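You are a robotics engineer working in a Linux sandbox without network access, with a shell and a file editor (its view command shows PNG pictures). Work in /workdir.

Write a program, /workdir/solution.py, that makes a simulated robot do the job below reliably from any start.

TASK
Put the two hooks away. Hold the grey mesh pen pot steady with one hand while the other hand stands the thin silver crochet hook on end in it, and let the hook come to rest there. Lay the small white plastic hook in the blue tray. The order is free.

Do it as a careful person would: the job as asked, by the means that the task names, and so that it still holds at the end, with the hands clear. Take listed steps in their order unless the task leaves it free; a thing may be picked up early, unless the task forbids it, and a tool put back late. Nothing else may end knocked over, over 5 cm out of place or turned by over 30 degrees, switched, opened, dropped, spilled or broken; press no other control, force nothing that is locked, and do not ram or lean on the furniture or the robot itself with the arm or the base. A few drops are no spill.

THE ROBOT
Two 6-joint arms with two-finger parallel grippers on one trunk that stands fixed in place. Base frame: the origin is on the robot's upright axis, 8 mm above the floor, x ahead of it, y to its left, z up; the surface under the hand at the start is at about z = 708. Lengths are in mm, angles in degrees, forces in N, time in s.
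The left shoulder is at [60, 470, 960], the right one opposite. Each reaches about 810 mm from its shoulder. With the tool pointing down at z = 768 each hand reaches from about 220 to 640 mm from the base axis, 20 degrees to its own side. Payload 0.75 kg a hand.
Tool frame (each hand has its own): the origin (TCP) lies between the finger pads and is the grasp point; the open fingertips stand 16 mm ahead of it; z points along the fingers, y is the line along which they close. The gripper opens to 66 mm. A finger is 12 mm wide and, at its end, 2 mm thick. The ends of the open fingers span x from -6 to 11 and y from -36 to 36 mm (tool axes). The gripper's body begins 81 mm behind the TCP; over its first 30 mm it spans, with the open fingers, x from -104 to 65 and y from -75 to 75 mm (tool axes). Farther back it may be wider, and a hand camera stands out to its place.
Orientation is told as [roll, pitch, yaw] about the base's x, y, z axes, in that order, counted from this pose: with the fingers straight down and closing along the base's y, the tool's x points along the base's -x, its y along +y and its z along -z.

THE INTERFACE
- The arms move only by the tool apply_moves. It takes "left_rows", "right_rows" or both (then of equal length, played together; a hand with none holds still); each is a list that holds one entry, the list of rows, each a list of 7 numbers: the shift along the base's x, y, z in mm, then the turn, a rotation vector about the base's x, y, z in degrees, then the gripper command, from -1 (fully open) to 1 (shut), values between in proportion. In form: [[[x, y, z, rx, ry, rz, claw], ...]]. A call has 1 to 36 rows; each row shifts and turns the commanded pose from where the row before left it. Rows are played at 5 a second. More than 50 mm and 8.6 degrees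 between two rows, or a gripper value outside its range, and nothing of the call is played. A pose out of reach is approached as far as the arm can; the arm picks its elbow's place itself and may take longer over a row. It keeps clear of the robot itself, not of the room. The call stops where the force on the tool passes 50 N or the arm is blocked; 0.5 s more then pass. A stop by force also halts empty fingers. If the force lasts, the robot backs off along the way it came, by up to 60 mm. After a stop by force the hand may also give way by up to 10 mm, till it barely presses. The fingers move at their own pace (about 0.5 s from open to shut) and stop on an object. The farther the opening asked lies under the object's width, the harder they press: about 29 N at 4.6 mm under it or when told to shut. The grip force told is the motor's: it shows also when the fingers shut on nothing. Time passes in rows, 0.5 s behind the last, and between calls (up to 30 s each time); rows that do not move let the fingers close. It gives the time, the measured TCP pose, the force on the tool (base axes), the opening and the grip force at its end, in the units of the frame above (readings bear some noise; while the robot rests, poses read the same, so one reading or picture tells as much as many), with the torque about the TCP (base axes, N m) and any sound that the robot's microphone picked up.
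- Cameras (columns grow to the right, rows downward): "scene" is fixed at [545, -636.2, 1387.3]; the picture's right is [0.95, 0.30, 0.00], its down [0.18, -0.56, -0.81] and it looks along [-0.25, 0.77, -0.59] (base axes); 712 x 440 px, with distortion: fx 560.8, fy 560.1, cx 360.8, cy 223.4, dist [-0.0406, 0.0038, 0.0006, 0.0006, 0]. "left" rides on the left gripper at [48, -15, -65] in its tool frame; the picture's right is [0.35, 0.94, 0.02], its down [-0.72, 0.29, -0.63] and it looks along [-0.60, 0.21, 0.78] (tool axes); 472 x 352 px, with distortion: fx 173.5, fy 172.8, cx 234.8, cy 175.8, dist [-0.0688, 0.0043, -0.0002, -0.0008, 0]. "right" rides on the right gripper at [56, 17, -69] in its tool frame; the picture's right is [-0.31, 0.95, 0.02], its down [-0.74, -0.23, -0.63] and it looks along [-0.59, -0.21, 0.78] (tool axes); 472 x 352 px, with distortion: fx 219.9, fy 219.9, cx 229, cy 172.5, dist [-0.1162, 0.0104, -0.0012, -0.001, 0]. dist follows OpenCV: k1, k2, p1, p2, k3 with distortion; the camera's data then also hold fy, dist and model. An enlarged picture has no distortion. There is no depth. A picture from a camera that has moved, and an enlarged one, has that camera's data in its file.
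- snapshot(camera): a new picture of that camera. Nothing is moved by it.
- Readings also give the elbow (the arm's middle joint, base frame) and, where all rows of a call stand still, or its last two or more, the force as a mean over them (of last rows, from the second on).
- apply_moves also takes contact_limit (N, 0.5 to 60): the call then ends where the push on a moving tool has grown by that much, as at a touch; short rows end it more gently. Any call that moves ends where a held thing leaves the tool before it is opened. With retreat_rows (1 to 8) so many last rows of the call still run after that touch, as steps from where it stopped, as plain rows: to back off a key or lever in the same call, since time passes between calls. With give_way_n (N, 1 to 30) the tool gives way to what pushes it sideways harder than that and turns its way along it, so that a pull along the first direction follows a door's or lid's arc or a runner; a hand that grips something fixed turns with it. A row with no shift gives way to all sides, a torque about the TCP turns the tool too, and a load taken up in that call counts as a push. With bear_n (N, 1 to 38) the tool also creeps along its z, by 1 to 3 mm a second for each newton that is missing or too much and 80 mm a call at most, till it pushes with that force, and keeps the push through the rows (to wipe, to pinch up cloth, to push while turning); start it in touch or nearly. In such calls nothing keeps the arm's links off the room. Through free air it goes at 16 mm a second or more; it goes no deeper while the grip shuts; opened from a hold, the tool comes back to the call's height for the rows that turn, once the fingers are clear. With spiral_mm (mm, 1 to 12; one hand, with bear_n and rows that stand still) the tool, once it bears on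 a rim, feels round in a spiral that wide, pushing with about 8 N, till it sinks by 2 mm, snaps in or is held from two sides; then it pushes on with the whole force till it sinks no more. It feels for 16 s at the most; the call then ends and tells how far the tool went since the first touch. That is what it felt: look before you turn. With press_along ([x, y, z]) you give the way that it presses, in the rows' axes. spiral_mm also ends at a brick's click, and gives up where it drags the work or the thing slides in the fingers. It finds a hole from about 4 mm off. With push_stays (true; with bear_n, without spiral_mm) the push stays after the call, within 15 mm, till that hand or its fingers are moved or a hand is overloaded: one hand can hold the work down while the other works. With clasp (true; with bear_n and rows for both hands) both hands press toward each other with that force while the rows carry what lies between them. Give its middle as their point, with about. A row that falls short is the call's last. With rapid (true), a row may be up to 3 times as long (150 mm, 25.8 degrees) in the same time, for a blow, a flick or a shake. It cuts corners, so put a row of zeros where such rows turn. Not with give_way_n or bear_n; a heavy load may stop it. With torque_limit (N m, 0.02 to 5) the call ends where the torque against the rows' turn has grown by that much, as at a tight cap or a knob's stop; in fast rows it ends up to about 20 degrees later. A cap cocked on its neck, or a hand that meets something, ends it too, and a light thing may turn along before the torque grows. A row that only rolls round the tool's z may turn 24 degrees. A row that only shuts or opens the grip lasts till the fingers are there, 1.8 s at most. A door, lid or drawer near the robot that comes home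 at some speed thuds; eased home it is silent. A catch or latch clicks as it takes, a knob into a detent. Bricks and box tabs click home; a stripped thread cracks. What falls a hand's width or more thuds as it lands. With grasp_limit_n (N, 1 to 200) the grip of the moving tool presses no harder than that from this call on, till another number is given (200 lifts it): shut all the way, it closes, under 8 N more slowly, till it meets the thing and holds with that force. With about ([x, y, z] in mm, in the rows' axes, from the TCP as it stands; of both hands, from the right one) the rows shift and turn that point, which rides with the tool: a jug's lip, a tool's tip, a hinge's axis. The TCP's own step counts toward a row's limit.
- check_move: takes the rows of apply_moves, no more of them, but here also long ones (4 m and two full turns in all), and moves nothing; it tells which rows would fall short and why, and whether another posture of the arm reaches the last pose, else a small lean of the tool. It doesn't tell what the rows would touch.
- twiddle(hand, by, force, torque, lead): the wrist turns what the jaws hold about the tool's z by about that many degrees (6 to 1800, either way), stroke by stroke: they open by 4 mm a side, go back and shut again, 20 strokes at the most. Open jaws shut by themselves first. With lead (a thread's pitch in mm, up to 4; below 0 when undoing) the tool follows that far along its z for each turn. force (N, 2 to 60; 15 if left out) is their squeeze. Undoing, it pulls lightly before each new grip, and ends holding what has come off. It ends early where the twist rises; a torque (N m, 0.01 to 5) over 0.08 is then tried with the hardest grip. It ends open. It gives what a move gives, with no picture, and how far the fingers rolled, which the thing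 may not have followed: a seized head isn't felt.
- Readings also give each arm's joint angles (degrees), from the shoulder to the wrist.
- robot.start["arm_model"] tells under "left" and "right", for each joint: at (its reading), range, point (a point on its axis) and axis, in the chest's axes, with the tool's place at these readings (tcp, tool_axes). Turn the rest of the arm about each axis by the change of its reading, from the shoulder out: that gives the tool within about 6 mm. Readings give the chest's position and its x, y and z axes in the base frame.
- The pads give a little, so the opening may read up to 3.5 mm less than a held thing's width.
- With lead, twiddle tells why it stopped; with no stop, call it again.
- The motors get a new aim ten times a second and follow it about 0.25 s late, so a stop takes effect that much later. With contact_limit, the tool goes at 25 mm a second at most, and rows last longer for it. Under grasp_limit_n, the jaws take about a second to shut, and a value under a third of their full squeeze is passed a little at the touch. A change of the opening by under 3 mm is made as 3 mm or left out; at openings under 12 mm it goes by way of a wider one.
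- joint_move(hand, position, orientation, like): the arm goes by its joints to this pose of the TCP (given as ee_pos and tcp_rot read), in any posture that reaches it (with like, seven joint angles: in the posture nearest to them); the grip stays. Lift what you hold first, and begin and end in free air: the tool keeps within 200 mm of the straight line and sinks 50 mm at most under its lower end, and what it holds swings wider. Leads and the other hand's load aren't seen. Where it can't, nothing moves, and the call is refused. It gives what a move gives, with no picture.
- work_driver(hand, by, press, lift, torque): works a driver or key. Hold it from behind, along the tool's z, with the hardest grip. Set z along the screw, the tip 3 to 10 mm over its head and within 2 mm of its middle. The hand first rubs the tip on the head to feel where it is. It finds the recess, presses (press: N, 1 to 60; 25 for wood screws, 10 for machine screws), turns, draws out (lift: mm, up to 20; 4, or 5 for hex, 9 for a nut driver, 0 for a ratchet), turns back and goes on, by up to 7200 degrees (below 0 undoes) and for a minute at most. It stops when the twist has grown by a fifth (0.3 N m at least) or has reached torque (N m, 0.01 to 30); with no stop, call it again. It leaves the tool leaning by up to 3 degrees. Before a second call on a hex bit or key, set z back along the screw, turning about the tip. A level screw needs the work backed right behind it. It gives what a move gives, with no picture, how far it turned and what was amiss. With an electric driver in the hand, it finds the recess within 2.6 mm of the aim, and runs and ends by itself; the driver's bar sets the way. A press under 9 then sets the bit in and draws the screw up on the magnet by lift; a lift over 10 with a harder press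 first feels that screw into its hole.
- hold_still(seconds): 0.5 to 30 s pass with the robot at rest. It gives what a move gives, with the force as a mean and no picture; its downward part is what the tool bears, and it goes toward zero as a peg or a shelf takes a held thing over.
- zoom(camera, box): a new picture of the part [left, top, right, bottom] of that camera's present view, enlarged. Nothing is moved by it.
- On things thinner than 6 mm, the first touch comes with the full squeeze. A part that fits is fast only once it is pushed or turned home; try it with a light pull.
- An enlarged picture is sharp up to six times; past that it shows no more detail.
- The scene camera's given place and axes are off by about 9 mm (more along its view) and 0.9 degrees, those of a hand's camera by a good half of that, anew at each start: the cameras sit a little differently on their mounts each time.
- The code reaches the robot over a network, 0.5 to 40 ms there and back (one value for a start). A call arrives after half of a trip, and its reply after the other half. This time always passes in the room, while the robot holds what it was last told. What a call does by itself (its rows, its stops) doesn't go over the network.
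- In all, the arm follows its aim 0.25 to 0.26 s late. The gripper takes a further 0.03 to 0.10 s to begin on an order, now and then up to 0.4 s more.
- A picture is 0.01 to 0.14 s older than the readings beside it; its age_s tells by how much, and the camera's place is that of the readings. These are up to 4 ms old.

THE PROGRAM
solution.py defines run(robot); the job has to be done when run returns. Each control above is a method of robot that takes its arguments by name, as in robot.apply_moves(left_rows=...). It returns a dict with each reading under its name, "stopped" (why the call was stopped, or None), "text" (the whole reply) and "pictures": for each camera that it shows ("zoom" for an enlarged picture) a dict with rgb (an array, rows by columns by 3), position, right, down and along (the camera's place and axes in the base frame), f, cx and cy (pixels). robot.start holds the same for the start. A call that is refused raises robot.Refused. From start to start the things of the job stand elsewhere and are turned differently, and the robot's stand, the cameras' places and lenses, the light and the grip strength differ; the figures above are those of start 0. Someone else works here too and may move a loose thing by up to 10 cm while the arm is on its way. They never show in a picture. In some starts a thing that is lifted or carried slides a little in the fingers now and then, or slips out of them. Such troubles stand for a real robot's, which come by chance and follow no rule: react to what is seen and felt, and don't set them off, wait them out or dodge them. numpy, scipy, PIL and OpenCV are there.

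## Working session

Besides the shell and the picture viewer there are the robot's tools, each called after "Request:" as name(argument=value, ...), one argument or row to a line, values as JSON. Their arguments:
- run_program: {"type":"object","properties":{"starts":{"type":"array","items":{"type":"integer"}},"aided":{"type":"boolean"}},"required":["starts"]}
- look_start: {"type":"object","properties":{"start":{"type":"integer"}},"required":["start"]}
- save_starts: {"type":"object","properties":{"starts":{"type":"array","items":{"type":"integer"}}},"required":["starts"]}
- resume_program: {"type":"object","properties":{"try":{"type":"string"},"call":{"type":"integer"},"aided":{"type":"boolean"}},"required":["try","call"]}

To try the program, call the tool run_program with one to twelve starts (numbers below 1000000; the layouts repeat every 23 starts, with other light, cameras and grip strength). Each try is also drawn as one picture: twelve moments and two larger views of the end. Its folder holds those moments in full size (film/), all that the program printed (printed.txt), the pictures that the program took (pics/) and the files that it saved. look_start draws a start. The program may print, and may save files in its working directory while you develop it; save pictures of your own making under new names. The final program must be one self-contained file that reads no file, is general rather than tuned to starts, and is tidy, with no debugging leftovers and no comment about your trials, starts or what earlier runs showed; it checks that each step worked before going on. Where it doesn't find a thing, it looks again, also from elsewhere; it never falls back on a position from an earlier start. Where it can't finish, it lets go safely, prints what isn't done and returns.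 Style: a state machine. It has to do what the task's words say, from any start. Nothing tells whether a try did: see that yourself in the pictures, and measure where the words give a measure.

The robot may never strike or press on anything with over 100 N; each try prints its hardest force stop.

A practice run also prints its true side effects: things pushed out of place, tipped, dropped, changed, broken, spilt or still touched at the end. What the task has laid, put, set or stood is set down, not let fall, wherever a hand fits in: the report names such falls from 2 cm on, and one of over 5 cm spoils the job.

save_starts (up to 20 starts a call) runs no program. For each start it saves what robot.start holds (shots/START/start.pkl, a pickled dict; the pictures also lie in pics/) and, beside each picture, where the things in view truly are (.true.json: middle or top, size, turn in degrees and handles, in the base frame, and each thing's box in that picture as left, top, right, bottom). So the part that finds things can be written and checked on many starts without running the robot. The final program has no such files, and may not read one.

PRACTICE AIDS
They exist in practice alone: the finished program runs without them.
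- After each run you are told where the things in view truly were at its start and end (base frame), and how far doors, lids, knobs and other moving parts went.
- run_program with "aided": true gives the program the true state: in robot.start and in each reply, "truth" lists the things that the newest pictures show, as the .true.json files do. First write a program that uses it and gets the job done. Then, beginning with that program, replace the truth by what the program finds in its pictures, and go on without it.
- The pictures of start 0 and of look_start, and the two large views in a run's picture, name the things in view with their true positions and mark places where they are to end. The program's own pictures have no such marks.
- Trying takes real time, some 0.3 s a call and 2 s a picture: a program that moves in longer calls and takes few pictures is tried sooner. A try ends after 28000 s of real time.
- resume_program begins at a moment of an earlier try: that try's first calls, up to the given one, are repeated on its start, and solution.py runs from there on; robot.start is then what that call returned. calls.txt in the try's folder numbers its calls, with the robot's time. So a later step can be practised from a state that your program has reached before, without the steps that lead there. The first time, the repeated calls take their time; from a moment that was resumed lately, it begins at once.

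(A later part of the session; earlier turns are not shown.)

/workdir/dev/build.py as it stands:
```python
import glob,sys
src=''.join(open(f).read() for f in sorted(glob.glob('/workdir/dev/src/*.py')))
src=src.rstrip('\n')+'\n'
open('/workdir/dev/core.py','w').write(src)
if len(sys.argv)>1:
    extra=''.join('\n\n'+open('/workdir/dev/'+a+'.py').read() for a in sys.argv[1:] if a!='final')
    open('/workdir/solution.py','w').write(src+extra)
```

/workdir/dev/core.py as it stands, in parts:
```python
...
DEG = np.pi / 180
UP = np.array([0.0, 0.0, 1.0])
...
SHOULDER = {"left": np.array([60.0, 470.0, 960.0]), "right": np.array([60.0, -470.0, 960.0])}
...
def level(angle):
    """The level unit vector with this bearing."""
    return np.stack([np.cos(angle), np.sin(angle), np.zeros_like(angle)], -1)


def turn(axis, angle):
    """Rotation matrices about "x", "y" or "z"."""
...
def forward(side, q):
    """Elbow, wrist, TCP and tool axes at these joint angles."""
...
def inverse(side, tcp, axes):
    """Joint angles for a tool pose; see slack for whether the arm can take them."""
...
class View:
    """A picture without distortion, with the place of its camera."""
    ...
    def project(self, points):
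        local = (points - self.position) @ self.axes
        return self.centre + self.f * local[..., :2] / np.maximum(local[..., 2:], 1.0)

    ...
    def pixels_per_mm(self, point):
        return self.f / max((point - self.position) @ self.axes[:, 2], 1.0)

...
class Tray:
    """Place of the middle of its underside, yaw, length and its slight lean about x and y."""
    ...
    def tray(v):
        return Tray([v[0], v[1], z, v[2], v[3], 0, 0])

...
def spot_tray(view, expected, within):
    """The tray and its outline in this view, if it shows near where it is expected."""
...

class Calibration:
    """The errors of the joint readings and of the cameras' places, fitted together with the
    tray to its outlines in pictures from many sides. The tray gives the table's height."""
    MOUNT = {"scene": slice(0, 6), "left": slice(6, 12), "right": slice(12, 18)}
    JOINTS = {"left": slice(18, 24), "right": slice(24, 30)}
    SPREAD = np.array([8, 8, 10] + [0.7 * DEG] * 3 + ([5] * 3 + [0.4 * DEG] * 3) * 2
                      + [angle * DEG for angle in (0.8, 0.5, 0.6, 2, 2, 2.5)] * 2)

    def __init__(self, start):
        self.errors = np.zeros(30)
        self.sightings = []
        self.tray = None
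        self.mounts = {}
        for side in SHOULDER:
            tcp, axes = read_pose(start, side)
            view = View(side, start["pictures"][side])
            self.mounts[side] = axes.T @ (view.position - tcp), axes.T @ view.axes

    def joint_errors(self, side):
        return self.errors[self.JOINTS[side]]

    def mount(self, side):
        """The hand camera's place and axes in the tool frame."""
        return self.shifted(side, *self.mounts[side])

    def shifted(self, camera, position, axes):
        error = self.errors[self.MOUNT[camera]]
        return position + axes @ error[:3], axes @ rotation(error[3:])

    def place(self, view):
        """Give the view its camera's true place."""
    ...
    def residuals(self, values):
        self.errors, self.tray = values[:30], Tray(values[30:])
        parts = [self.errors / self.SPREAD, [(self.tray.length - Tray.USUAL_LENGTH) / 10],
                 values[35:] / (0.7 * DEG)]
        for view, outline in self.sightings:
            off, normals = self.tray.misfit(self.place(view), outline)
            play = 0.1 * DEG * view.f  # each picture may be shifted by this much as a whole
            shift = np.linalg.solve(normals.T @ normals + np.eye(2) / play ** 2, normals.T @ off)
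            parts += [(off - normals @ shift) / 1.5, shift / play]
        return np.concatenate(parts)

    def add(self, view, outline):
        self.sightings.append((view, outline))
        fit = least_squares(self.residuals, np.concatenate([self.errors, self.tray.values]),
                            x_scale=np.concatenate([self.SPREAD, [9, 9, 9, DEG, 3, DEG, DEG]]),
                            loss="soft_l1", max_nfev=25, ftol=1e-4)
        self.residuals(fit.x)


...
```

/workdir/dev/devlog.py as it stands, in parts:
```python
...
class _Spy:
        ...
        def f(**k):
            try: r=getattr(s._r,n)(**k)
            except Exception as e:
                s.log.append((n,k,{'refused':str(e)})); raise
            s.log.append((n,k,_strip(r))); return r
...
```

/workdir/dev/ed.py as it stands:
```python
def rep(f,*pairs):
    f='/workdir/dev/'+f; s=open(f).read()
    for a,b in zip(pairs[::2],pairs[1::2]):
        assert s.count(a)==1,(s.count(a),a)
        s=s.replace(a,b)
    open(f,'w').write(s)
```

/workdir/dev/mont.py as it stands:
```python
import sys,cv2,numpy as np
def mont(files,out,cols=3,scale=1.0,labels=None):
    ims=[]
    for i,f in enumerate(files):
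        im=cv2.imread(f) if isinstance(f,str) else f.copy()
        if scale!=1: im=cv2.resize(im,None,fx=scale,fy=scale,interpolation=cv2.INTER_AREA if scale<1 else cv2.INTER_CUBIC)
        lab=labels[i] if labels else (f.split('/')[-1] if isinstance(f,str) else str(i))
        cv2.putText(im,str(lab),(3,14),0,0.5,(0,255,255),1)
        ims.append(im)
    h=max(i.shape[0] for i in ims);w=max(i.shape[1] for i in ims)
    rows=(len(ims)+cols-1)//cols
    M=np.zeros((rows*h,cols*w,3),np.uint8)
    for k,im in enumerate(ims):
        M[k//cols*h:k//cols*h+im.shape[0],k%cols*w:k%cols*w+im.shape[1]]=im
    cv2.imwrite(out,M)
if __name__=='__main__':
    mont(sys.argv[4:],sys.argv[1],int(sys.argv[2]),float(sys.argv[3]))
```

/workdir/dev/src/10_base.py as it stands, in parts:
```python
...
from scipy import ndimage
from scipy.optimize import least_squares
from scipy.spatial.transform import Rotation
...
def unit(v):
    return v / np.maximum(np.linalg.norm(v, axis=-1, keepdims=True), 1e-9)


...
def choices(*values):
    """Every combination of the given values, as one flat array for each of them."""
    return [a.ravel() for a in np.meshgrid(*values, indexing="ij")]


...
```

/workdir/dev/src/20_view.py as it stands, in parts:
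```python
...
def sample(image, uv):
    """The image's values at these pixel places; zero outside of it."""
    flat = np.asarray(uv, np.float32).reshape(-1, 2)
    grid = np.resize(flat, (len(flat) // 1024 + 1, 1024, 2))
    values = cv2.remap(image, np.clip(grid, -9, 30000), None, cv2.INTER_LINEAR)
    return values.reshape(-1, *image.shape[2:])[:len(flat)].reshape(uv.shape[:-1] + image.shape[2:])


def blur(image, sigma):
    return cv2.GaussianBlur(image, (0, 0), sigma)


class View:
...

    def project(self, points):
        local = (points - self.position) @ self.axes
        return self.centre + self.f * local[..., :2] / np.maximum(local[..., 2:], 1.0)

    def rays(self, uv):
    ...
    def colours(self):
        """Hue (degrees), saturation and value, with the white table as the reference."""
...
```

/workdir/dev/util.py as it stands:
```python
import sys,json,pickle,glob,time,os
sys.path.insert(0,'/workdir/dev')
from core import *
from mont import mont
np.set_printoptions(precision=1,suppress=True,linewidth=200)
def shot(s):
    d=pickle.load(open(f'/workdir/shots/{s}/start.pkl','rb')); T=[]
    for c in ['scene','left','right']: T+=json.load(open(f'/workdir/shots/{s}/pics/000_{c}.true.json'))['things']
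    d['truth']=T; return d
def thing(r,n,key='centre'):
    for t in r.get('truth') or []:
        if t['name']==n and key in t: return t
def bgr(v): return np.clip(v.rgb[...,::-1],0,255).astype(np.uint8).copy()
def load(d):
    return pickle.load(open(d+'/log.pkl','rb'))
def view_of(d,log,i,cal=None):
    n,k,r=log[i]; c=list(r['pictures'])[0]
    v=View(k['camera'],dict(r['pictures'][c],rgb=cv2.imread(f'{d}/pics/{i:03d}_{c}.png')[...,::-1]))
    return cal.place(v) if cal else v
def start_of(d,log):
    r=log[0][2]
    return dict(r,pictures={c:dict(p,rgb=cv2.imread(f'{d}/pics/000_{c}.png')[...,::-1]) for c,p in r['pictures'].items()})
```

```bash
cd /workdir/dev && cat > t5.py <<'E'
from util import *
ims=[];labs=[]
for d in ['../runs/009_start0','../runs/009_start18','../runs/010_start3']:
    log,notes=load(d); st=start_of(d,log); cal=Calibration(st)
    for s in SHOULDER:
        vs=[view_of(d,log,i) for i,t,k in notes if t=='fingers' and log[i][1]['camera']==s]
        m=np.max([v.rgb for v in vs],0); v=vs[0]; v.rgb=m; v.position,v.axes=cal.mount(s)
        im=bgr(v); im=cv2.resize(im,None,fx=3,fy=3,interpolation=cv2.INTER_CUBIC)
        P=np.array([[x,y,16.] for x in(-6,6) for y in(-33,33)])
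        uv=v.project(P)
        for p in uv: cv2.circle(im,tuple(np.round(p*3+1).astype(int)),3,(0,0,255),-1)
        c=np.round(uv.mean(0)*3).astype(int)
        ims.append(im[max(c[1]-150,0):c[1]+250,max(c[0]-400,0):c[0]+400]); labs.append(d[8:]+s)
mont(ims,'../tmp/a.png',2,1,labs)
E
python3 t5.py
```

```text
[ WARN:0@0.564] global loadsave.cpp:275 findDecoder imread_('../runs/009_start0/pics/025_left.png'): can't open/read file: check file path/integrity
Traceback (most recent call last):
  File "/workdir/dev/t5.py", line 6, in <module>
    vs=[view_of(d,log,i) for i,t,k in notes if t=='fingers' and log[i][1]['camera']==s]
        ~~~~~~~^^^^^^^^^
  File "/workdir/dev/util.py", line 18, in view_of
    v=View(k['camera'],dict(r['pictures'][c],rgb=cv2.imread(f'{d}/pics/{i:03d}_{c}.png')[...,::-1]))
                                                 ~~~~~~~~~~~~~~~~~~~~~~~~~~~~~~~~~~~~~~~^^^^^^^^^^
TypeError: 'NoneType' object is not subscriptable
```

View /workdir/tmp/a.png

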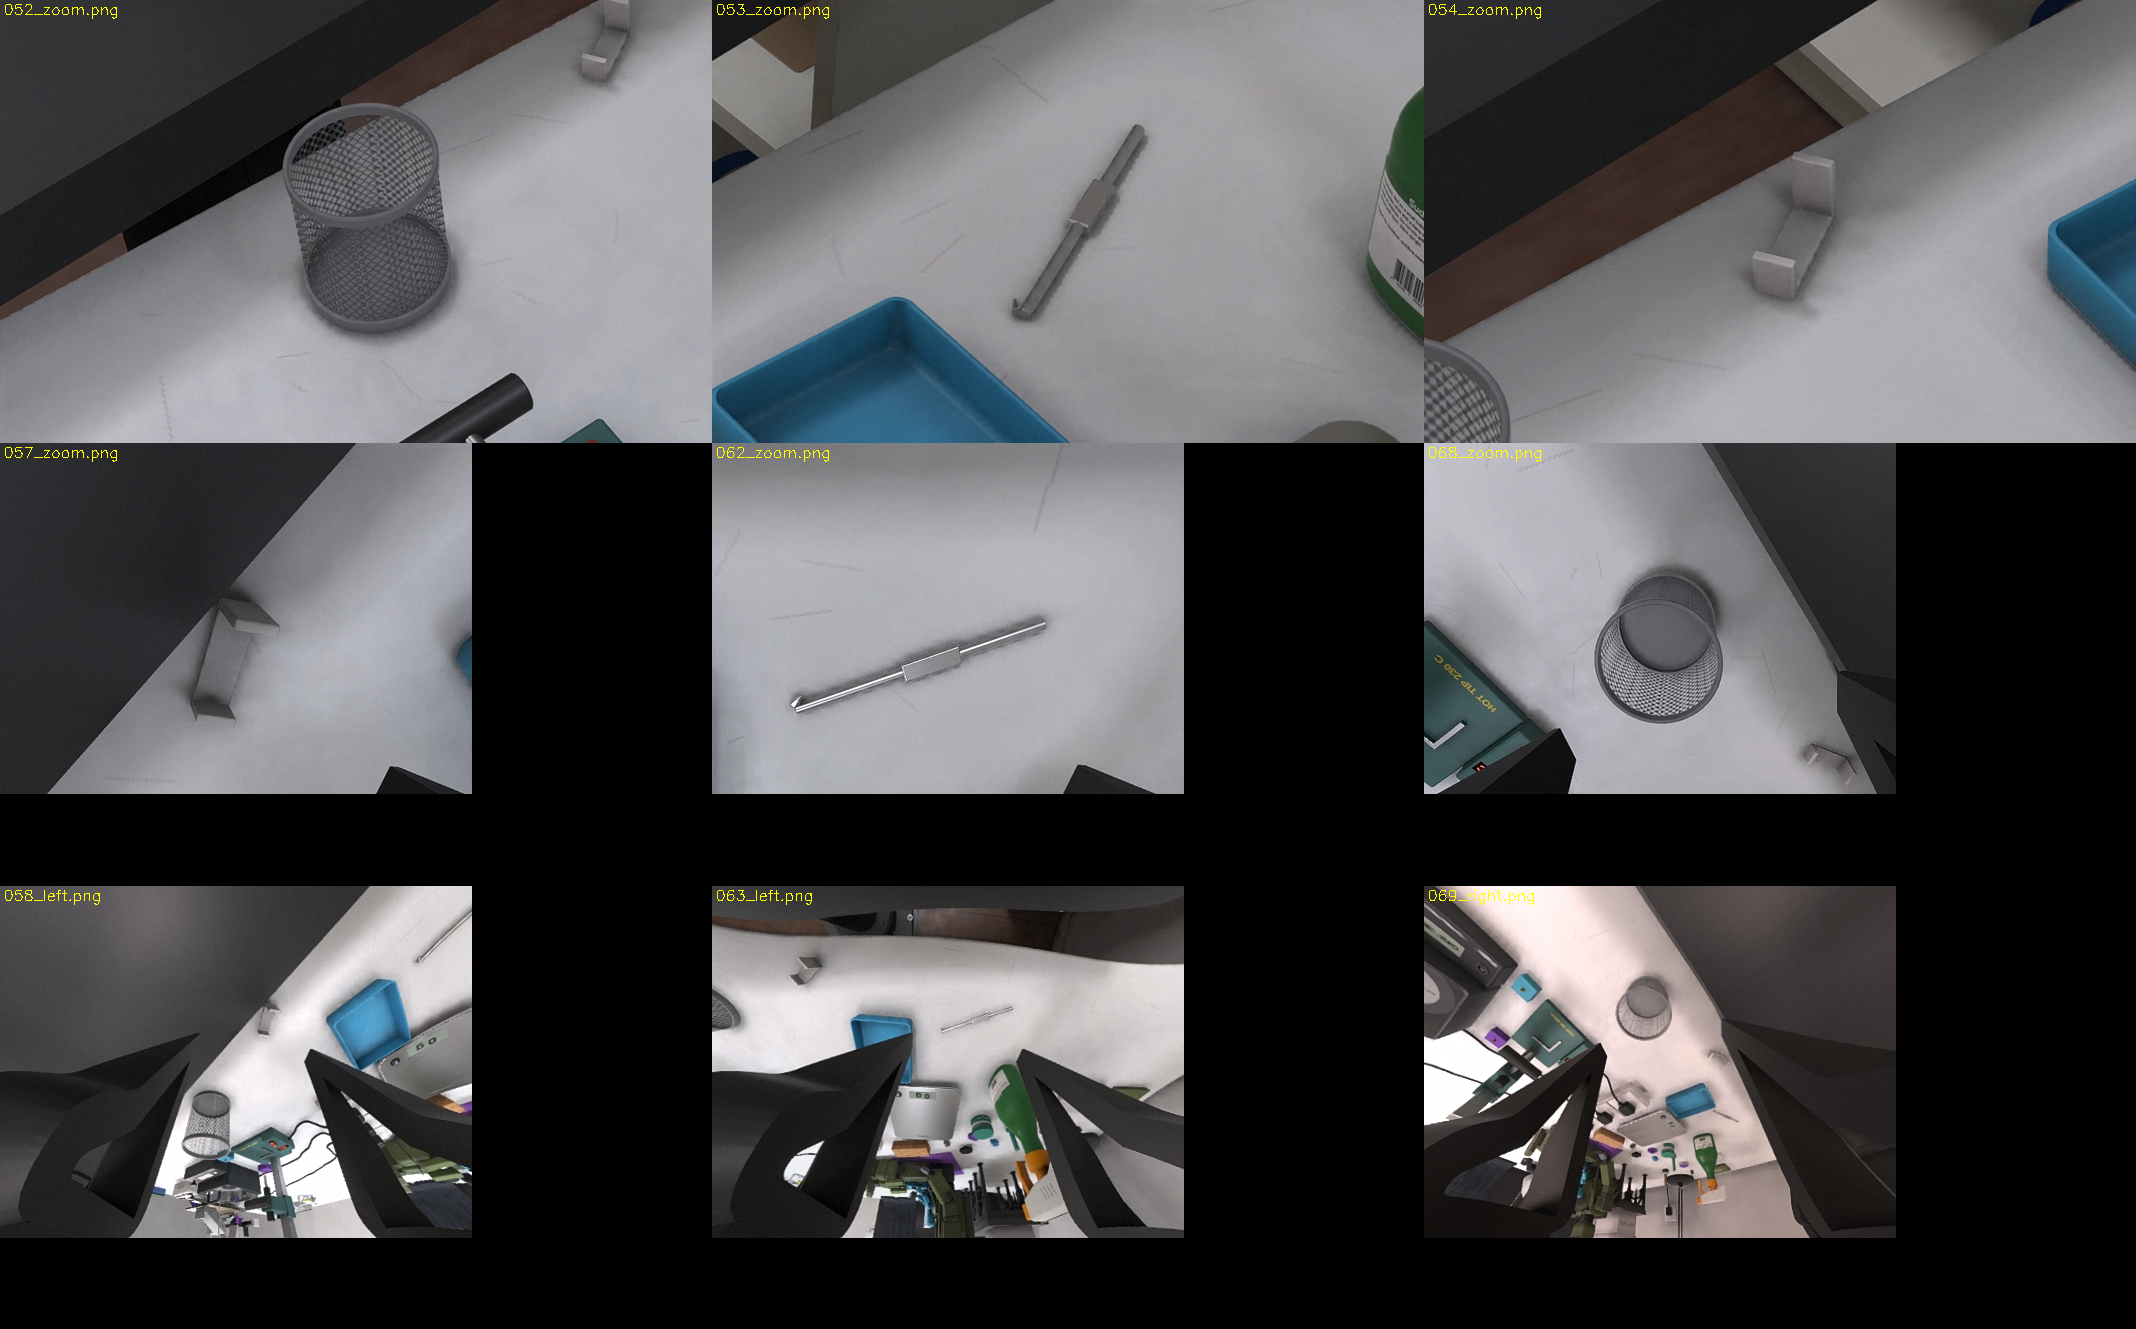

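```bash
cd /workdir/dev && python3 - <<'E'
from ed import rep
rep('util.py',"""    v=View(k['camera'],dict(r['pictures'][c],rgb=cv2.imread(f'{d}/pics/{i:03d}_{c}.png')[...,::-1]))""",
"""    f=[f for f in sorted(glob.glob(d+'/pics/*.png')) if '/000_' not in f][sum(len(e[2].get('pictures',{})) for e in log[1:i])]; assert f.endswith(c+'.png'),f
    v=View(k['camera'],dict(r['pictures'][c],rgb=cv2.imread(f)[...,::-1]))""")
E
head -30 ../runs/009_start0/calls.txt | cut -c1-120 | tail -22; python3 t5.py
```

```text
9 20.0 s apply_moves
10 20.7 s apply_moves
11 20.8 s zoom
12 20.8 s snapshot
13 27.8 s apply_moves
14 28.6 s apply_moves
15 28.6 s zoom
16 28.6 s snapshot
17 34.8 s apply_moves
18 35.5 s apply_moves
19 35.5 s zoom
20 35.6 s snapshot
21 39.3 s apply_moves
22 44.7 s apply_moves
23 45.4 s apply_moves
24 45.4 s zoom
25 45.5 s snapshot
26 53.4 s apply_moves
27 54.1 s apply_moves
28 54.1 s zoom
29 54.2 s snapshot
30 58.5 s apply_moves
```

View /workdir/tmp/a.png

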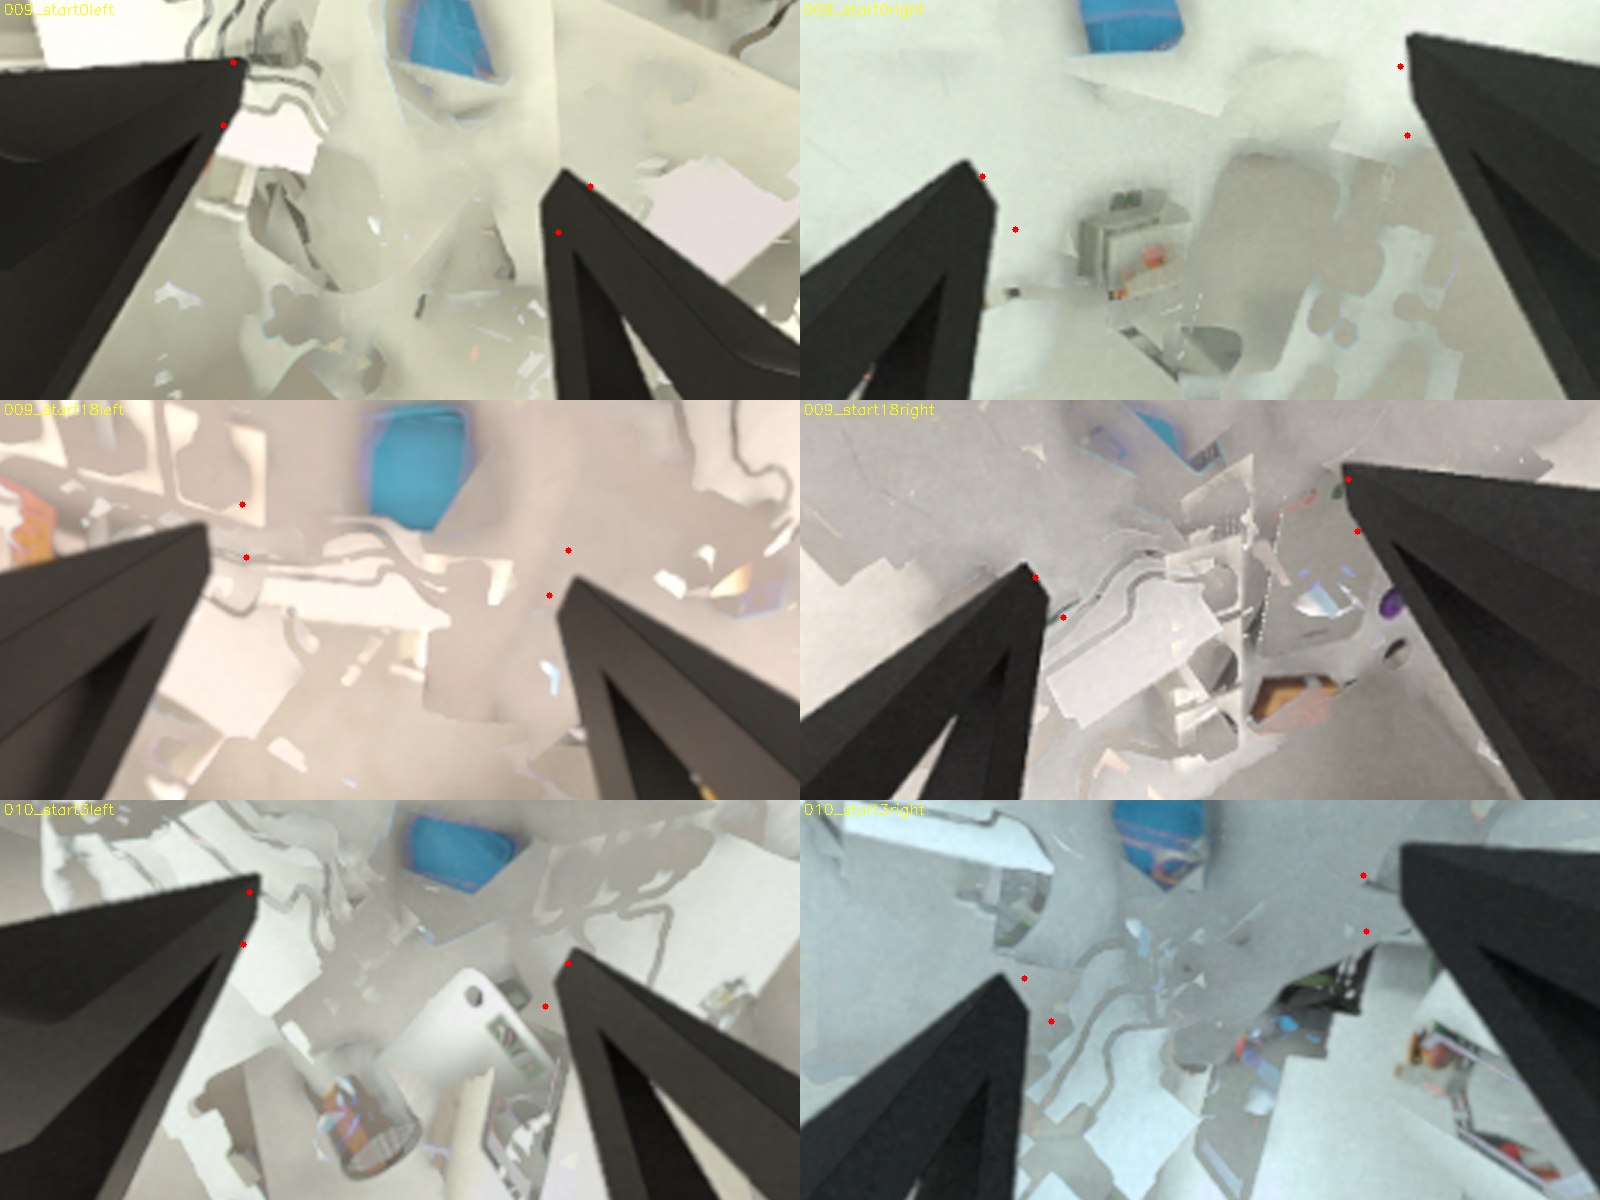

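```bash
cd /workdir/dev && cat >> util.py <<'E'
RUNS=['007_start6','008_start12','008_start14','008_start17','009_start0','009_start18']+['010_start%d'%s for s in(3,4,7,10,11,16)]
class Run:
    def __init__(s,name):
        s.name=name; s.d='/workdir/runs/'+name; s.n=int(name.split('start')[1]); s.log,s.notes=load(s.d); s.start=start_of(s.d,s.log)
        s.cal=Calibration(s.start); s.truth=shot(s.n) if os.path.exists(f'/workdir/shots/{s.n}') else None
        for i,t,k in s.notes:
            if t=='calib': s.cal.errors[:len(k['errors'])]=k['errors']; s.cal.tray=Tray(k['tray'])
    def views(s,tag,cam=None): return [view_of(s.d,s.log,i,s.cal) for i,t,k in s.notes if t==tag and cam in(None,s.log[i][1]['camera'])]
    def pano(s):
        k=[k for i,t,k in s.notes if t=='pano'][0]; v=View('scene',dict(k,rgb=cv2.imread(s.d+'/pano.png')[...,::-1]/0.85))
        v.as_told=View('scene',s.start['pictures']['scene']).as_told; return s.cal.place(v)
    def thing(s,n,key='centre'): return thing(s.truth,n,key)
def crop(im,c,r,out):
    return cv2.warpAffine(im,np.array([[out/2/r,0,out/2-c[0]*out/2/r],[0,out/2/r,out/2-c[1]*out/2/r]]),(out,out),flags=cv2.INTER_CUBIC)
E
cat > t6.py <<'E'
from util import *
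ims=[];labs=[]
n=sys.argv[1]; rad=float(sys.argv[2])
for name in RUNS:
    r=Run(name); c=np.array(r.thing(n)['centre'])
    for tag in('scene ','hand '):
        vs=r.views(tag+n)
        if not vs: ims.append(np.zeros((200,200,3),np.uint8)); labs.append(''); continue
        v=vs[0]; ims.append(crop(bgr(v),v.project(c),rad*v.pixels_per_mm(c),200)); labs.append(f'{r.n} {v.pixels_per_mm(c):.1f}')
mont(ims,'../tmp/a.png',8,1,labs)
E
python3 t6.py 'white printed hook' 45; cp ../tmp/a.png ../tmp/b.png; python3 t6.py 'crochet hook' 80; python3 mont.py ../tmp/a.png 1 1 ../tmp/b.png ../tmp/a.png
```

```text
(no output)
```

View /workdir/tmp/a.png

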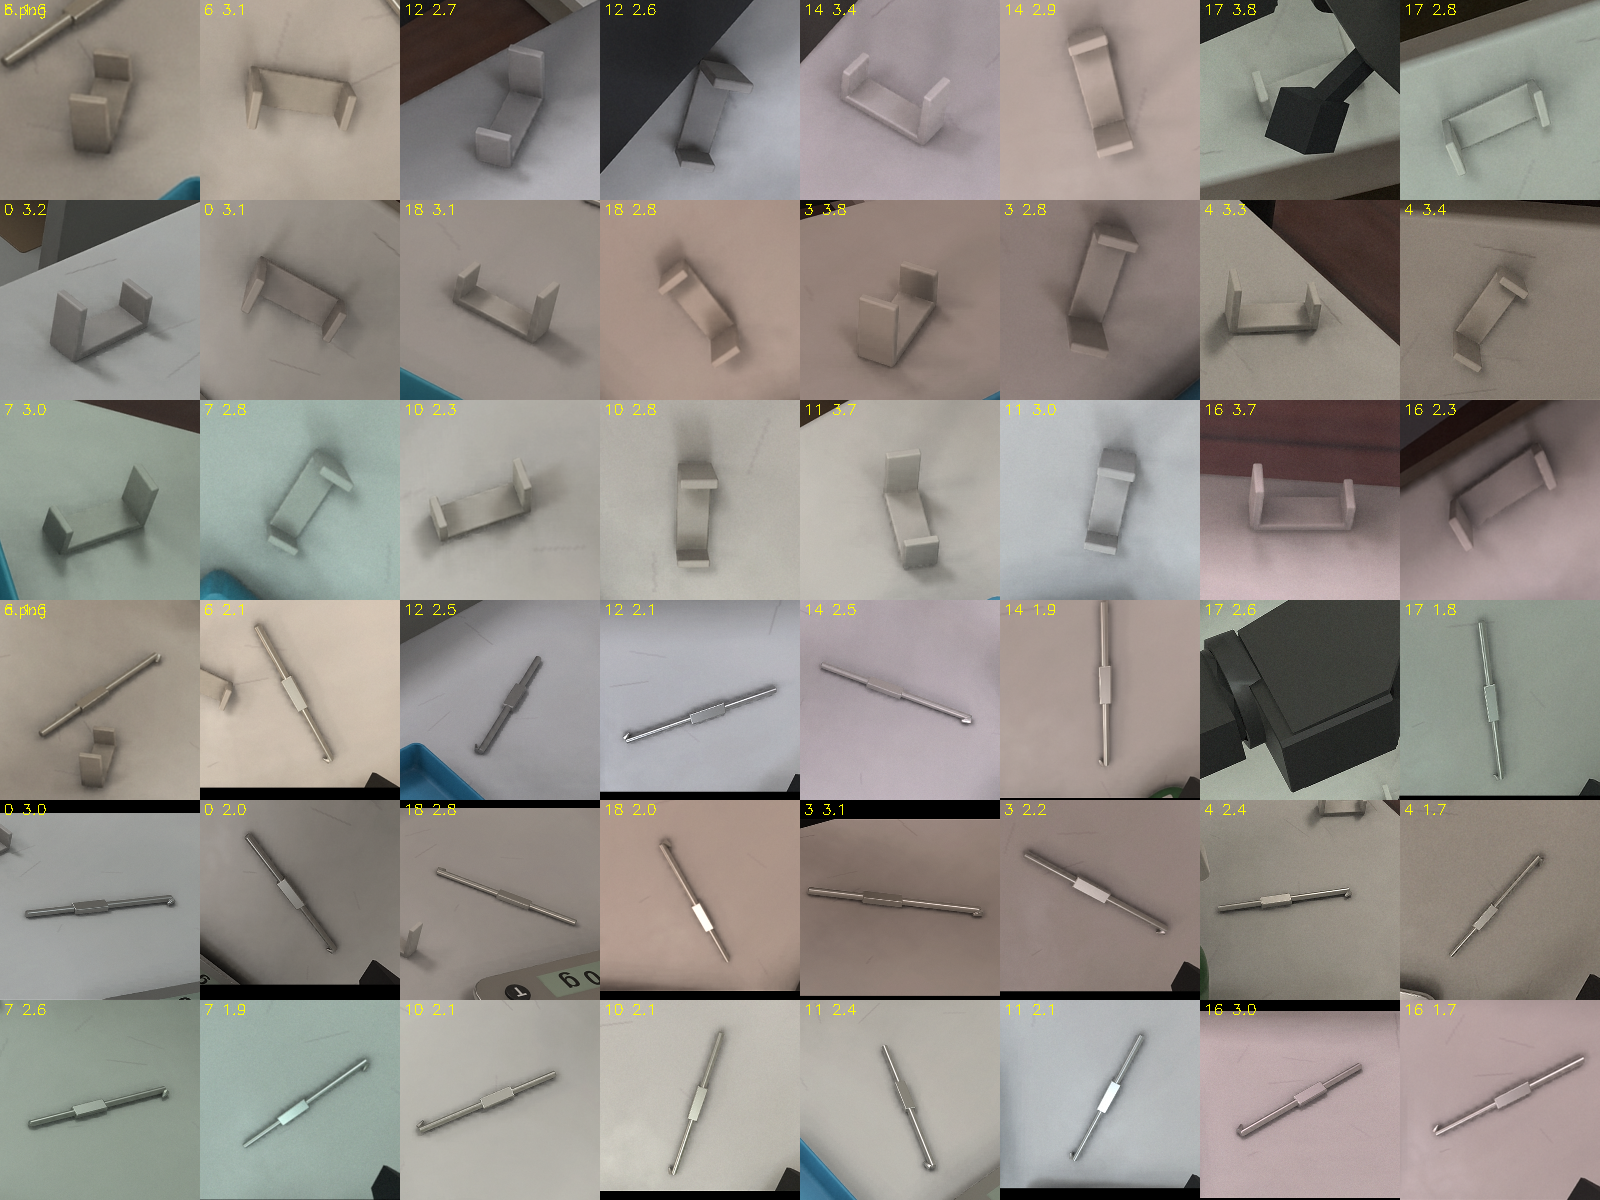

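```bash
cd /workdir/dev && cat > src/25_edges.py <<'E'
def slopes(image):
    return np.stack([cv2.Sobel(image, -1, 1, 0), cv2.Sobel(image, -1, 0, 1)], -1) / 8


def doubled(v):
    """Unit vectors at twice the angle, so that opposite directions count as one."""
    x, y = np.moveaxis(unit(v), -1, 0)
    return np.stack([x * x - y * y, 2 * x * y], -1)


def points_on(lines, spacing):
    """Evenly spread points on these lines (pairs of ends), and the lines' directions there."""
    points, directions = [], []
    for a, b in lines:
        count = max(round(np.linalg.norm(b - a) / spacing), 1)
        points.append(a + np.outer((np.arange(count) + 0.5) / count, b - a))
        directions.append(np.tile(unit(b - a), (count, 1)))
    return np.vstack(points), np.vstack(directions)


def climb(score, start, steps):
    """The values near start at which the score is highest."""
    simplex = np.vstack([np.zeros(len(start)), np.eye(len(start))])
    fit = minimize(lambda v: -score(start + v * steps), simplex[0], method="Nelder-Mead",
                   options={"initial_simplex": simplex, "xatol": 0.05, "fatol": 1e-3})
    return start + fit.x * steps


class Edges:
    """The sharp edges of a view with their directions, and where it shows bare table."""

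    def __init__(self, view):
        self.view = view
        light = np.log(view.rgb.mean(-1) + 12)
        slope = slopes(blur(light, 1.0))
        sharp = np.maximum(((slope - slopes(blur(light, 3.0))) * unit(slope)).sum(-1), 0)
        self.colours = view.colours()
        pale = (self.colours[..., 1] < 0.2) & (self.colours[..., 2] > 0.42)
        grain = max(2.5 * np.median(sharp[pale]) if pale.any() else 0, 0.004)
        x, y = np.moveaxis(slope * 4000, -1, 0).astype(np.int16, order="C")
        thin = cv2.Canny(x, y, 1, 1, L2gradient=True) > 0
        weight = thin * sharp ** 3 / (sharp ** 3 + grain ** 3)
        self.lines = (-doubled(slope) * weight[..., None]).astype(np.float32)
        self.marked = blur(np.where(pale, np.minimum(4 * blur(weight, 2.0), 1) ** 2, 1)
                           .astype(np.float32), 2.0)
        self.blurred = {}

    def match(self, points, directions, tolerance, shifts=np.zeros((1, 3))):
        """For each shift of these points: the share of them that lie, within the tolerance
        (mm), on an edge of their direction."""
        view, middle = self.view, shifts.mean(0)
        pixels = tolerance * view.pixels_per_mm(points.mean(0) + middle)
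        sigma = 2 ** (round(2 * np.log2(np.clip(pixels, 1, 16))) / 2)
        if sigma not in self.blurred:
            self.blurred[sigma] = blur(self.lines, sigma) * np.float32(2.5 * sigma)
        way = doubled(view.project(points + middle + directions) - view.project(points + middle))
        found = sample(self.blurred[sigma], view.project(points, shifts))
        return np.tanh(1.5 * np.einsum("snk,nk->sn", found, way.astype(np.float32))).mean(1)

    def clutter(self, points, shifts=np.zeros((1, 3))):
        """For each shift of these points: the share of them that do not show bare table."""
        return sample(self.marked, self.view.project(points, shifts)).mean(1)


E
python3 - <<'E'
from ed import rep
rep('src/10_base.py',"import least_squares","import least_squares, minimize")
rep('src/20_view.py',"""    def project(self, points):
        local = (points - self.position) @ self.axes
        return self.centre + self.f * local[..., :2] / np.maximum(local[..., 2:], 1.0)
""","""    def project(self, points, shifts=None):
        \"\"\"Pixel places of these points; with shifts, one set of them for each shift.\"\"\"
        local = (points - self.position) @ self.axes
        if shifts is not None:
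            local = local.astype(np.float32) + (shifts @ self.axes).astype(np.float32)[:, None]
        scale = self.f / np.maximum(local[..., 2], 1.0)
        return np.stack([local[..., k] * scale + float(self.centre[k]) for k in (0, 1)], -1)
""")
E
python3 build.py; cat > t7.py <<'E'
# finger geometry
from util import *
def lines(p,gap=66):
    z,y,xa,xb,sb,yo,sx,sy=p; out=[]
    for s in(1,-1):
        m=np.array([1,s,1.]); a=np.array([xa,y,z]); b=np.array([xb,y,z]); c=a+[0,yo,0]
        out+=[(a*m,b*m)]*2+[(b*m,(b+[-sb*22,0,-22])*m),(c*m,(c+np.array([sx,sy,-1])*18)*m)]
    return out
def pts(p):
    L=lines(p); t=(np.arange(10)+.5)[:,None]/10
    return np.vstack([a+t*(b-a) for a,b in L]),np.vstack([np.tile(unit(b-a),(10,1)) for a,b in L])
p=np.array([16,35,6,-6,.8,2,.0,.55])
D=[]
for name in RUNS[4:]:
    r=Run(name)
    for s in SHOULDER:
        vs=r.views('fingers',s); v=vs[0]; m=np.max([v.rgb for v in vs],0); v.rgb=np.clip(m,70,130); v.position,v.axes=r.cal.mounts[s]
        D.append([Edges(v),np.zeros(3),r.cal.mount(s)[0]-v.position,f'{r.n}{s}',m])
G=np.column_stack(choices(*[np.arange(-14,15,2.)]*3))
for d in D: d[1]=G[d[0].match(*pts(p),1.5,G).argmax()]
for tol in(1.5,1,.7,.7,.5,.5):
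    P=pts(p)
    for d in D: d[1]=climb(lambda s:d[0].match(*P,tol,s[None])[0],d[1],np.ones(3))
    f=[3,4,5,6,7]
    def full(v): q=p.copy(); q[f]=v; return q
    p=full(climb(lambda v:sum(d[0].match(*pts(full(v)),tol,d[1][None])[0] for d in D),p[f],np.array([.5,.05,.5,.05,.05])))
    print(np.round(p,2).tolist(),np.mean([d[0].match(*pts(p),tol,d[1][None])[0] for d in D]))
ims=[]
for d in D:
    print(d[3],-d[1],d[2],d[0].match(*pts(p),tol,d[1][None])*100)
    v=d[0].view; v.rgb=d[4]; im=cv2.resize(bgr(v),None,fx=3,fy=3); uv=v.project(pts(p)[0]+d[1])
    for q in uv: cv2.circle(im,tuple(np.round(q*3+1).astype(int)),2,(0,0,255),-1)
    ims.append(crop(im,uv.mean(0)*3,400,500)[120:380])
print(np.mean([-d[1] for d in D],0),np.mean([d[2] for d in D],0),np.std([-d[1] for d in D],0),np.std([-d[1]-d[2] for d in D],0))
mont(ims[:6],'../tmp/a.png',3,1)
E
python3 t7.py
```

```text
[16.0, 35.0, 6.0, -5.27, 0.18, 1.54, 0.1, 0.58] 0.8274596
[16.0, 35.0, 6.0, -4.38, 0.19, 1.47, 0.16, 0.5] 0.855988
[16.0, 35.0, 6.0, -4.11, 0.19, 1.48, 0.19, 0.47] 0.8529955
[16.0, 35.0, 6.0, -3.88, 0.2, 1.79, 0.2, 0.45] 0.8586015
[16.0, 35.0, 6.0, -3.81, 0.2, 1.94, 0.2, 0.45] 0.845541
[16.0, 35.0, 6.0, -3.67, 0.2, 1.99, 0.2, 0.45] 0.847491
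0left [  7.9  -0.4 -17.8] [ 8.1  0.8 -9.6] [87.2]
0right [-2.3 -0.1 -2.4] [-2.9 -1.   2.8] [84.8]
18left [1.2 2.5 8.1] [1.1 2.2 8.3] [82.7]
18right [-0.1  1.7 -6.1] [ 1.2  0.3 -0.5] [86.2]
3left [ 0.6 -2.1 -7.7] [ 1.4 -1.5  0.4] [85.]
3right [-6.  -2.   5.6] [-4.6 -1.6 11.6] [87.1]
4left [3.2 0.8 1.7] [2.5 1.4 8.3] [81.8]
4right [-5.3  4.5 -3.9] [-4.8  3.8  2.4] [85.4]
7left [  4.6  -9.8 -11.9] [ 4.1 -7.8 -8.5] [84.1]
7right [-0.9 -2.1 -5.6] [ 1.1 -4.   2.4] [86.5]
10left [ 1.5 -1.9 -8.5] [ 1.9 -1.2 -3.4] [86.7]
10right [ 4.3  0.3 -1.8] [ 3.6 -0.1  2.4] [74.1]
11left [-5.9  5.3  0.8] [-4.   4.4  6.3] [88.8]
11right [-4.3  0.2 -3.6] [-4.2 -1.  -0.7] [84.8]
16left [-5.1  3.1 -4. ] [-5.5  3.6  0.7] [87.6]
16right [ 2.8 -0.4 -1.8] [ 2.1 -1.1  2.7] [83.1]
[-0.2 -0.  -3.7] [ 0.1 -0.2  1.6] [4.1 3.3 6.1] [0.9 1.  2. ]
```

```bash
cd /workdir/dev && cat > t8.py <<'E'
exec(open('t7.py').read().split("p=np.array")[0])
p=np.array([16.0, 35.0, 6.0, -3.67, 0.2, 1.99, 0.2, 0.45]); P=pts(p)
G=np.column_stack(choices(*[np.arange(-16,17,2.)]*3))+[0,0,4]
out=[]
for n in range(40):
    st=shot(n); cal=Calibration(st)
    for s in SHOULDER:
        v=View(s,st['pictures'][s]); v.rgb=np.clip(v.rgb,50,130); v.position,v.axes=cal.mounts[s]; e=Edges(v)
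        d=G[e.match(*P,1.5,G).argmax()]
        for tol in(1,.6): d=climb(lambda s:e.match(*P,tol,s[None])[0],d,np.ones(3))
        out.append([*-d,e.match(*P,.5,d[None])[0]])
out=np.array(out); ok=out[:,3]>.72; print(ok.sum(),out[ok].mean(0),out[ok].std(0),np.median(out[ok],0)); print(out[[0,1,6,7,8,9]]*[1,1,1,100])
E
python3 t8.py
```

```text
73 [-0.6  0.7 -4.5  0.8] [4.9 3.2 6.3 0. ] [ 0.1  0.7 -3.8  0.8]
[[  8.1  -0.2 -18.7  83. ]
 [ -2.2  -0.1  -3.1  78.1]
 [  0.4  -2.1  -8.   84.7]
 [ -6.1  -2.    6.1  83. ]
 [  3.3   0.7   1.4  84.3]
 [ -5.4   4.5  -3.9  84.4]]
```

View /workdir/tmp/a.png

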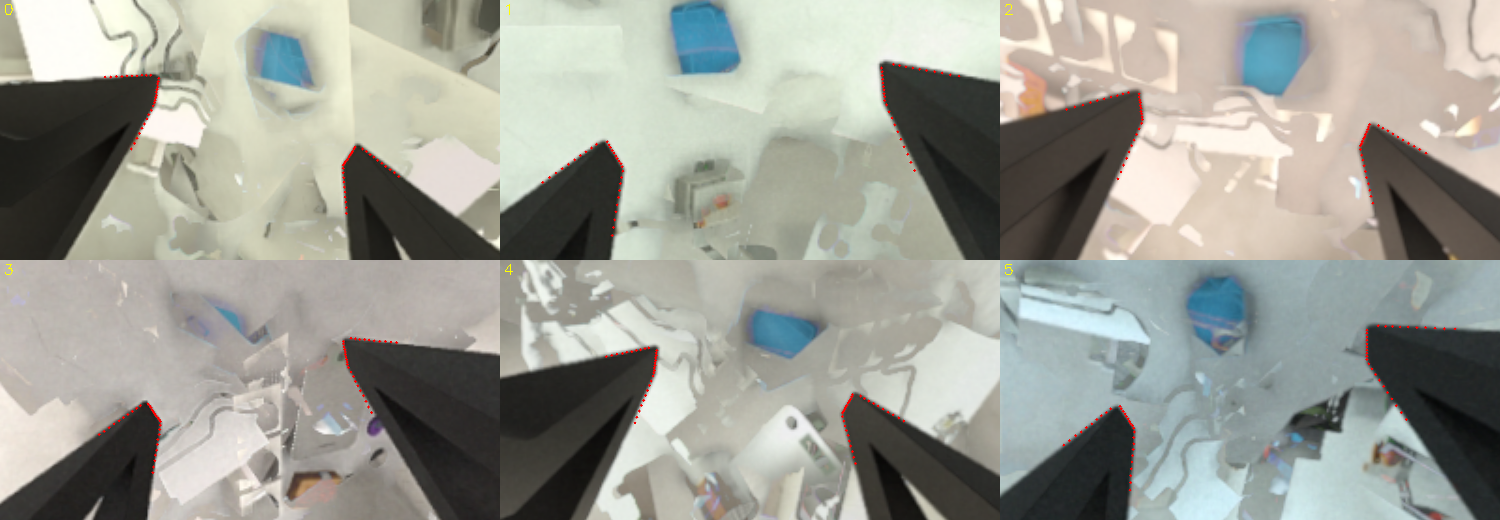

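```bash
cd /workdir/dev && python3 - <<'E'
from ed import rep
rep('t7.py',"z,y,xa,xb,sb,yo,sx,sy=p","z,y,xa,xb,sb,yo,sx,sy,dv=p","[-sb*22,0,-22]","[-sb*20,dv*20,-20]","p=np.array([16,35,6,-6,.8,2,.0,.55])","p=np.array([16,33,8.6,-.6,.6,2,.2,.45,.1])",
"f=[3,4,5,6,7]","f=[3,4,5,6,7,8]","[.5,.05,.5,.05,.05]","[.5,.1,.5,.05,.05,.05]","    print(d[3],-d[1]","    0 and print(d[3],-d[1]")
E
python3 t7.py
```

```text
[16.0, 33.0, 8.6, -0.29, 0.38, 2.93, 0.21, 0.41, 0.09] 0.8772302
[16.0, 33.0, 8.6, 0.16, 0.4, 2.87, 0.24, 0.38, 0.1] 0.8954845
[16.0, 33.0, 8.6, 0.15, 0.4, 3.17, 0.23, 0.37, 0.1] 0.88747597
[16.0, 33.0, 8.6, 0.19, 0.4, 3.29, 0.24, 0.36, 0.1] 0.8880894
[16.0, 33.0, 8.6, 0.19, 0.4, 3.29, 0.24, 0.36, 0.1] 0.8717725
[16.0, 33.0, 8.6, 0.19, 0.4, 3.29, 0.24, 0.36, 0.1] 0.8718058
[ 0.4 -0.   1.2] [ 0.1 -0.2  1.6] [4.  3.2 5.8] [0.9 0.6 1.9]
```

```bash
cd /workdir/dev && python3 - <<'E'
from ed import rep
rep('src/30_tray.py','''class Calibration:
    """The errors of the joint readings and of the cameras' places, fitted together with the
    tray to its outlines in pictures from many sides. The tray gives the table's height."""''',
'''def lens_place(view):
    """The true place of a hand camera in the tool frame, told by the open fingertips in its
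    view (placed in the tool frame as well); None if they don't stand out."""
    corners = np.array([(12.9, 42.8, -2), (8.6, 36.3, 16), (8.6, 33, 16), (0.2, 33, 16),
                        (-7.8, 35, -4)])
    outline = points_on([corners[[k, k + 1]] * [1, side, 1]
                         for side in (1, -1) for k in (0, 2, 2, 3)], 1.5)
    view.rgb = np.clip(view.rgb, 50, 130)
    edges = Edges(view)
    shifts = np.column_stack(choices(*[np.arange(-18, 19, 2.0)] * 3))
    shift = shifts[edges.match(*outline, 1.5, shifts).argmax()]
    for tolerance in (1.0, 0.6):
        shift = climb(lambda v: edges.match(*outline, tolerance, v[None])[0], shift, np.ones(3))
    return view.position - shift if edges.match(*outline, 0.5, shift[None])[0] > 0.77 else None


class Calibration:
    """The errors of the joint readings and of the cameras' places, fitted together with the
    tray to its outlines in pictures from many sides. The tray gives the table's height."""''',
"""        self.mounts = {}
""","""        self.mounts, self.lenses = {}, {}
""",
"""axes.T @ view.axes

""","""axes.T @ view.axes
            self.add_fingers(view)

    def add_fingers(self, view):
        view.position, view.axes = self.mounts[view.camera]
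        lens = lens_place(view)
        if lens is not None:
            self.lenses[view.camera] = lens

""",
"""        for view, outline in self.sightings:
""","""        parts += [(self.mount(side)[0] - lens) / 0.8 for side, lens in self.lenses.items()]
        for view, outline in self.sightings:
""")
E
python3 build.py; cat > t9.py <<'E'
from util import *
import core
out={}
for name in RUNS:
    r=Run(name); S=[]
    for s in SHOULDER:
        for v in r.views('fingers',s):
            if s not in r.cal.lenses: r.cal.add_fingers(v)
    for v in r.views('cal')+[r.cal.place(View(s,r.start['pictures'][s])) for s in SHOULDER]:
        t,o=spot_tray(v,r.cal.tray,90)
        v.rgb=None
        if t is not None: S.append((v,o))
    r.cal.sightings=S; t=r.thing('blue parts tray'); out[r.n]=(r.cal,np.array([*t['centre'][:2],t['centre'][2]-t['size'][0]*.215/2,t['yaw']*DEG,t['size'][0]]))
pickle.dump(out,open('../tmp/cal.pkl','wb'))
E
python3 t9.py; cat > t10.py <<'E'
from util import *
D=pickle.load(open('../tmp/cal.pkl','rb'))
def torque(side,q):
    el,wr,tcp,ax=forward(side,q); sh=SHOULDER[side]; out=level(q[0])
    hand=wr+ax[:,2]*85; mh,mf,mu=0.75,0.8,0.9
    t2=(mh*(hand-sh)+mf*((el+wr)/2-sh)+mu*(el-sh)*.6)@out; t3=(mh*(hand-el)+mf*(wr-el)/2)@out
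    M=np.cross(hand-wr,-UP)*mh; fz=unit(wr-el); y5=(ax@turn('z',-q[5]))[:,1]
    return np.array([0,t2,t3,M@fz,M@y5,0])*0.0098
G=np.zeros(6); B=np.zeros(6)
class Cal(Calibration):
    def place(self,view):
        position,axes=view.as_told
        if view.camera in SHOULDER:
            offset,lean=self.mounts[view.camera]
            if not hasattr(view,'q'):
                tool=axes@lean.T; view.q=inverse(view.camera,position-tool@offset,tool); view.t=torque(view.camera,view.q)
            tcp,tool=forward(view.camera,view.q+self.joint_errors(view.camera)+G*view.t+B*np.tanh(view.t/.1))[2:]
            position,axes=tcp+tool@offset,tool@lean
        view.position,view.axes=self.shifted(view.camera,position,axes); return view
def go(show=False):
    E=[];C=[];J=[]
    for n,(cal,T) in D.items():
        cal.__class__=Cal; cal.add(*cal.sightings.pop()); res=cal.residuals(np.r_[cal.errors,cal.tray.values])
        E.append([*(cal.tray.place-T[:3]),cal.tray.length-T[4]]); C.append((2*(np.sqrt(1+res**2)-1)).sum()); J+=[cal.errors[18:24]/DEG,cal.errors[24:30]/DEG]
        if show: print(n,len(cal.lenses),np.array(E[-1]),round(C[-1]),cal.errors[18:]/DEG)
    print('G',(G/DEG).round(2).tolist(),'B',(B/DEG).round(2).tolist(),'cost',round(np.mean(C),1),np.mean(E,0),np.std(E,0),'J',np.mean(J,0),np.std(J,0),flush=True)
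if __name__=='__main__':
    go(True)
    for k,v in((1,.15),(2,.3),(3,1),(4,1)):
        G[:]=0; G[k]=v*DEG; go()
    G[:]=0
    for k in(3,4):
        B[:]=0; B[k]=.3*DEG; go()
E
time python3 t10.py
```

```text
Traceback (most recent call last):
  File "/workdir/dev/t9.py", line 13, in <module>
    r.cal.sightings=S; t=r.thing('blue parts tray'); out[r.n]=(r.cal,np.array([*t['centre'][:2],t['centre'][2]-t['size'][0]*.215/2,t['yaw']*DEG,t['size'][0]]))
                                                                                ~^^^^^^^^^^
TypeError: 'NoneType' object is not subscriptable
Traceback (most recent call last):
  File "/workdir/dev/t10.py", line 2, in <module>
    D=pickle.load(open('../tmp/cal.pkl','rb'))
                  ~~~~^^^^^^^^^^^^^^^^^^^^^^^
FileNotFoundError: [Errno 2] No such file or directory: '../tmp/cal.pkl'

real	0m0.455s
user	0m0.591s
sys	0m0.032s
```

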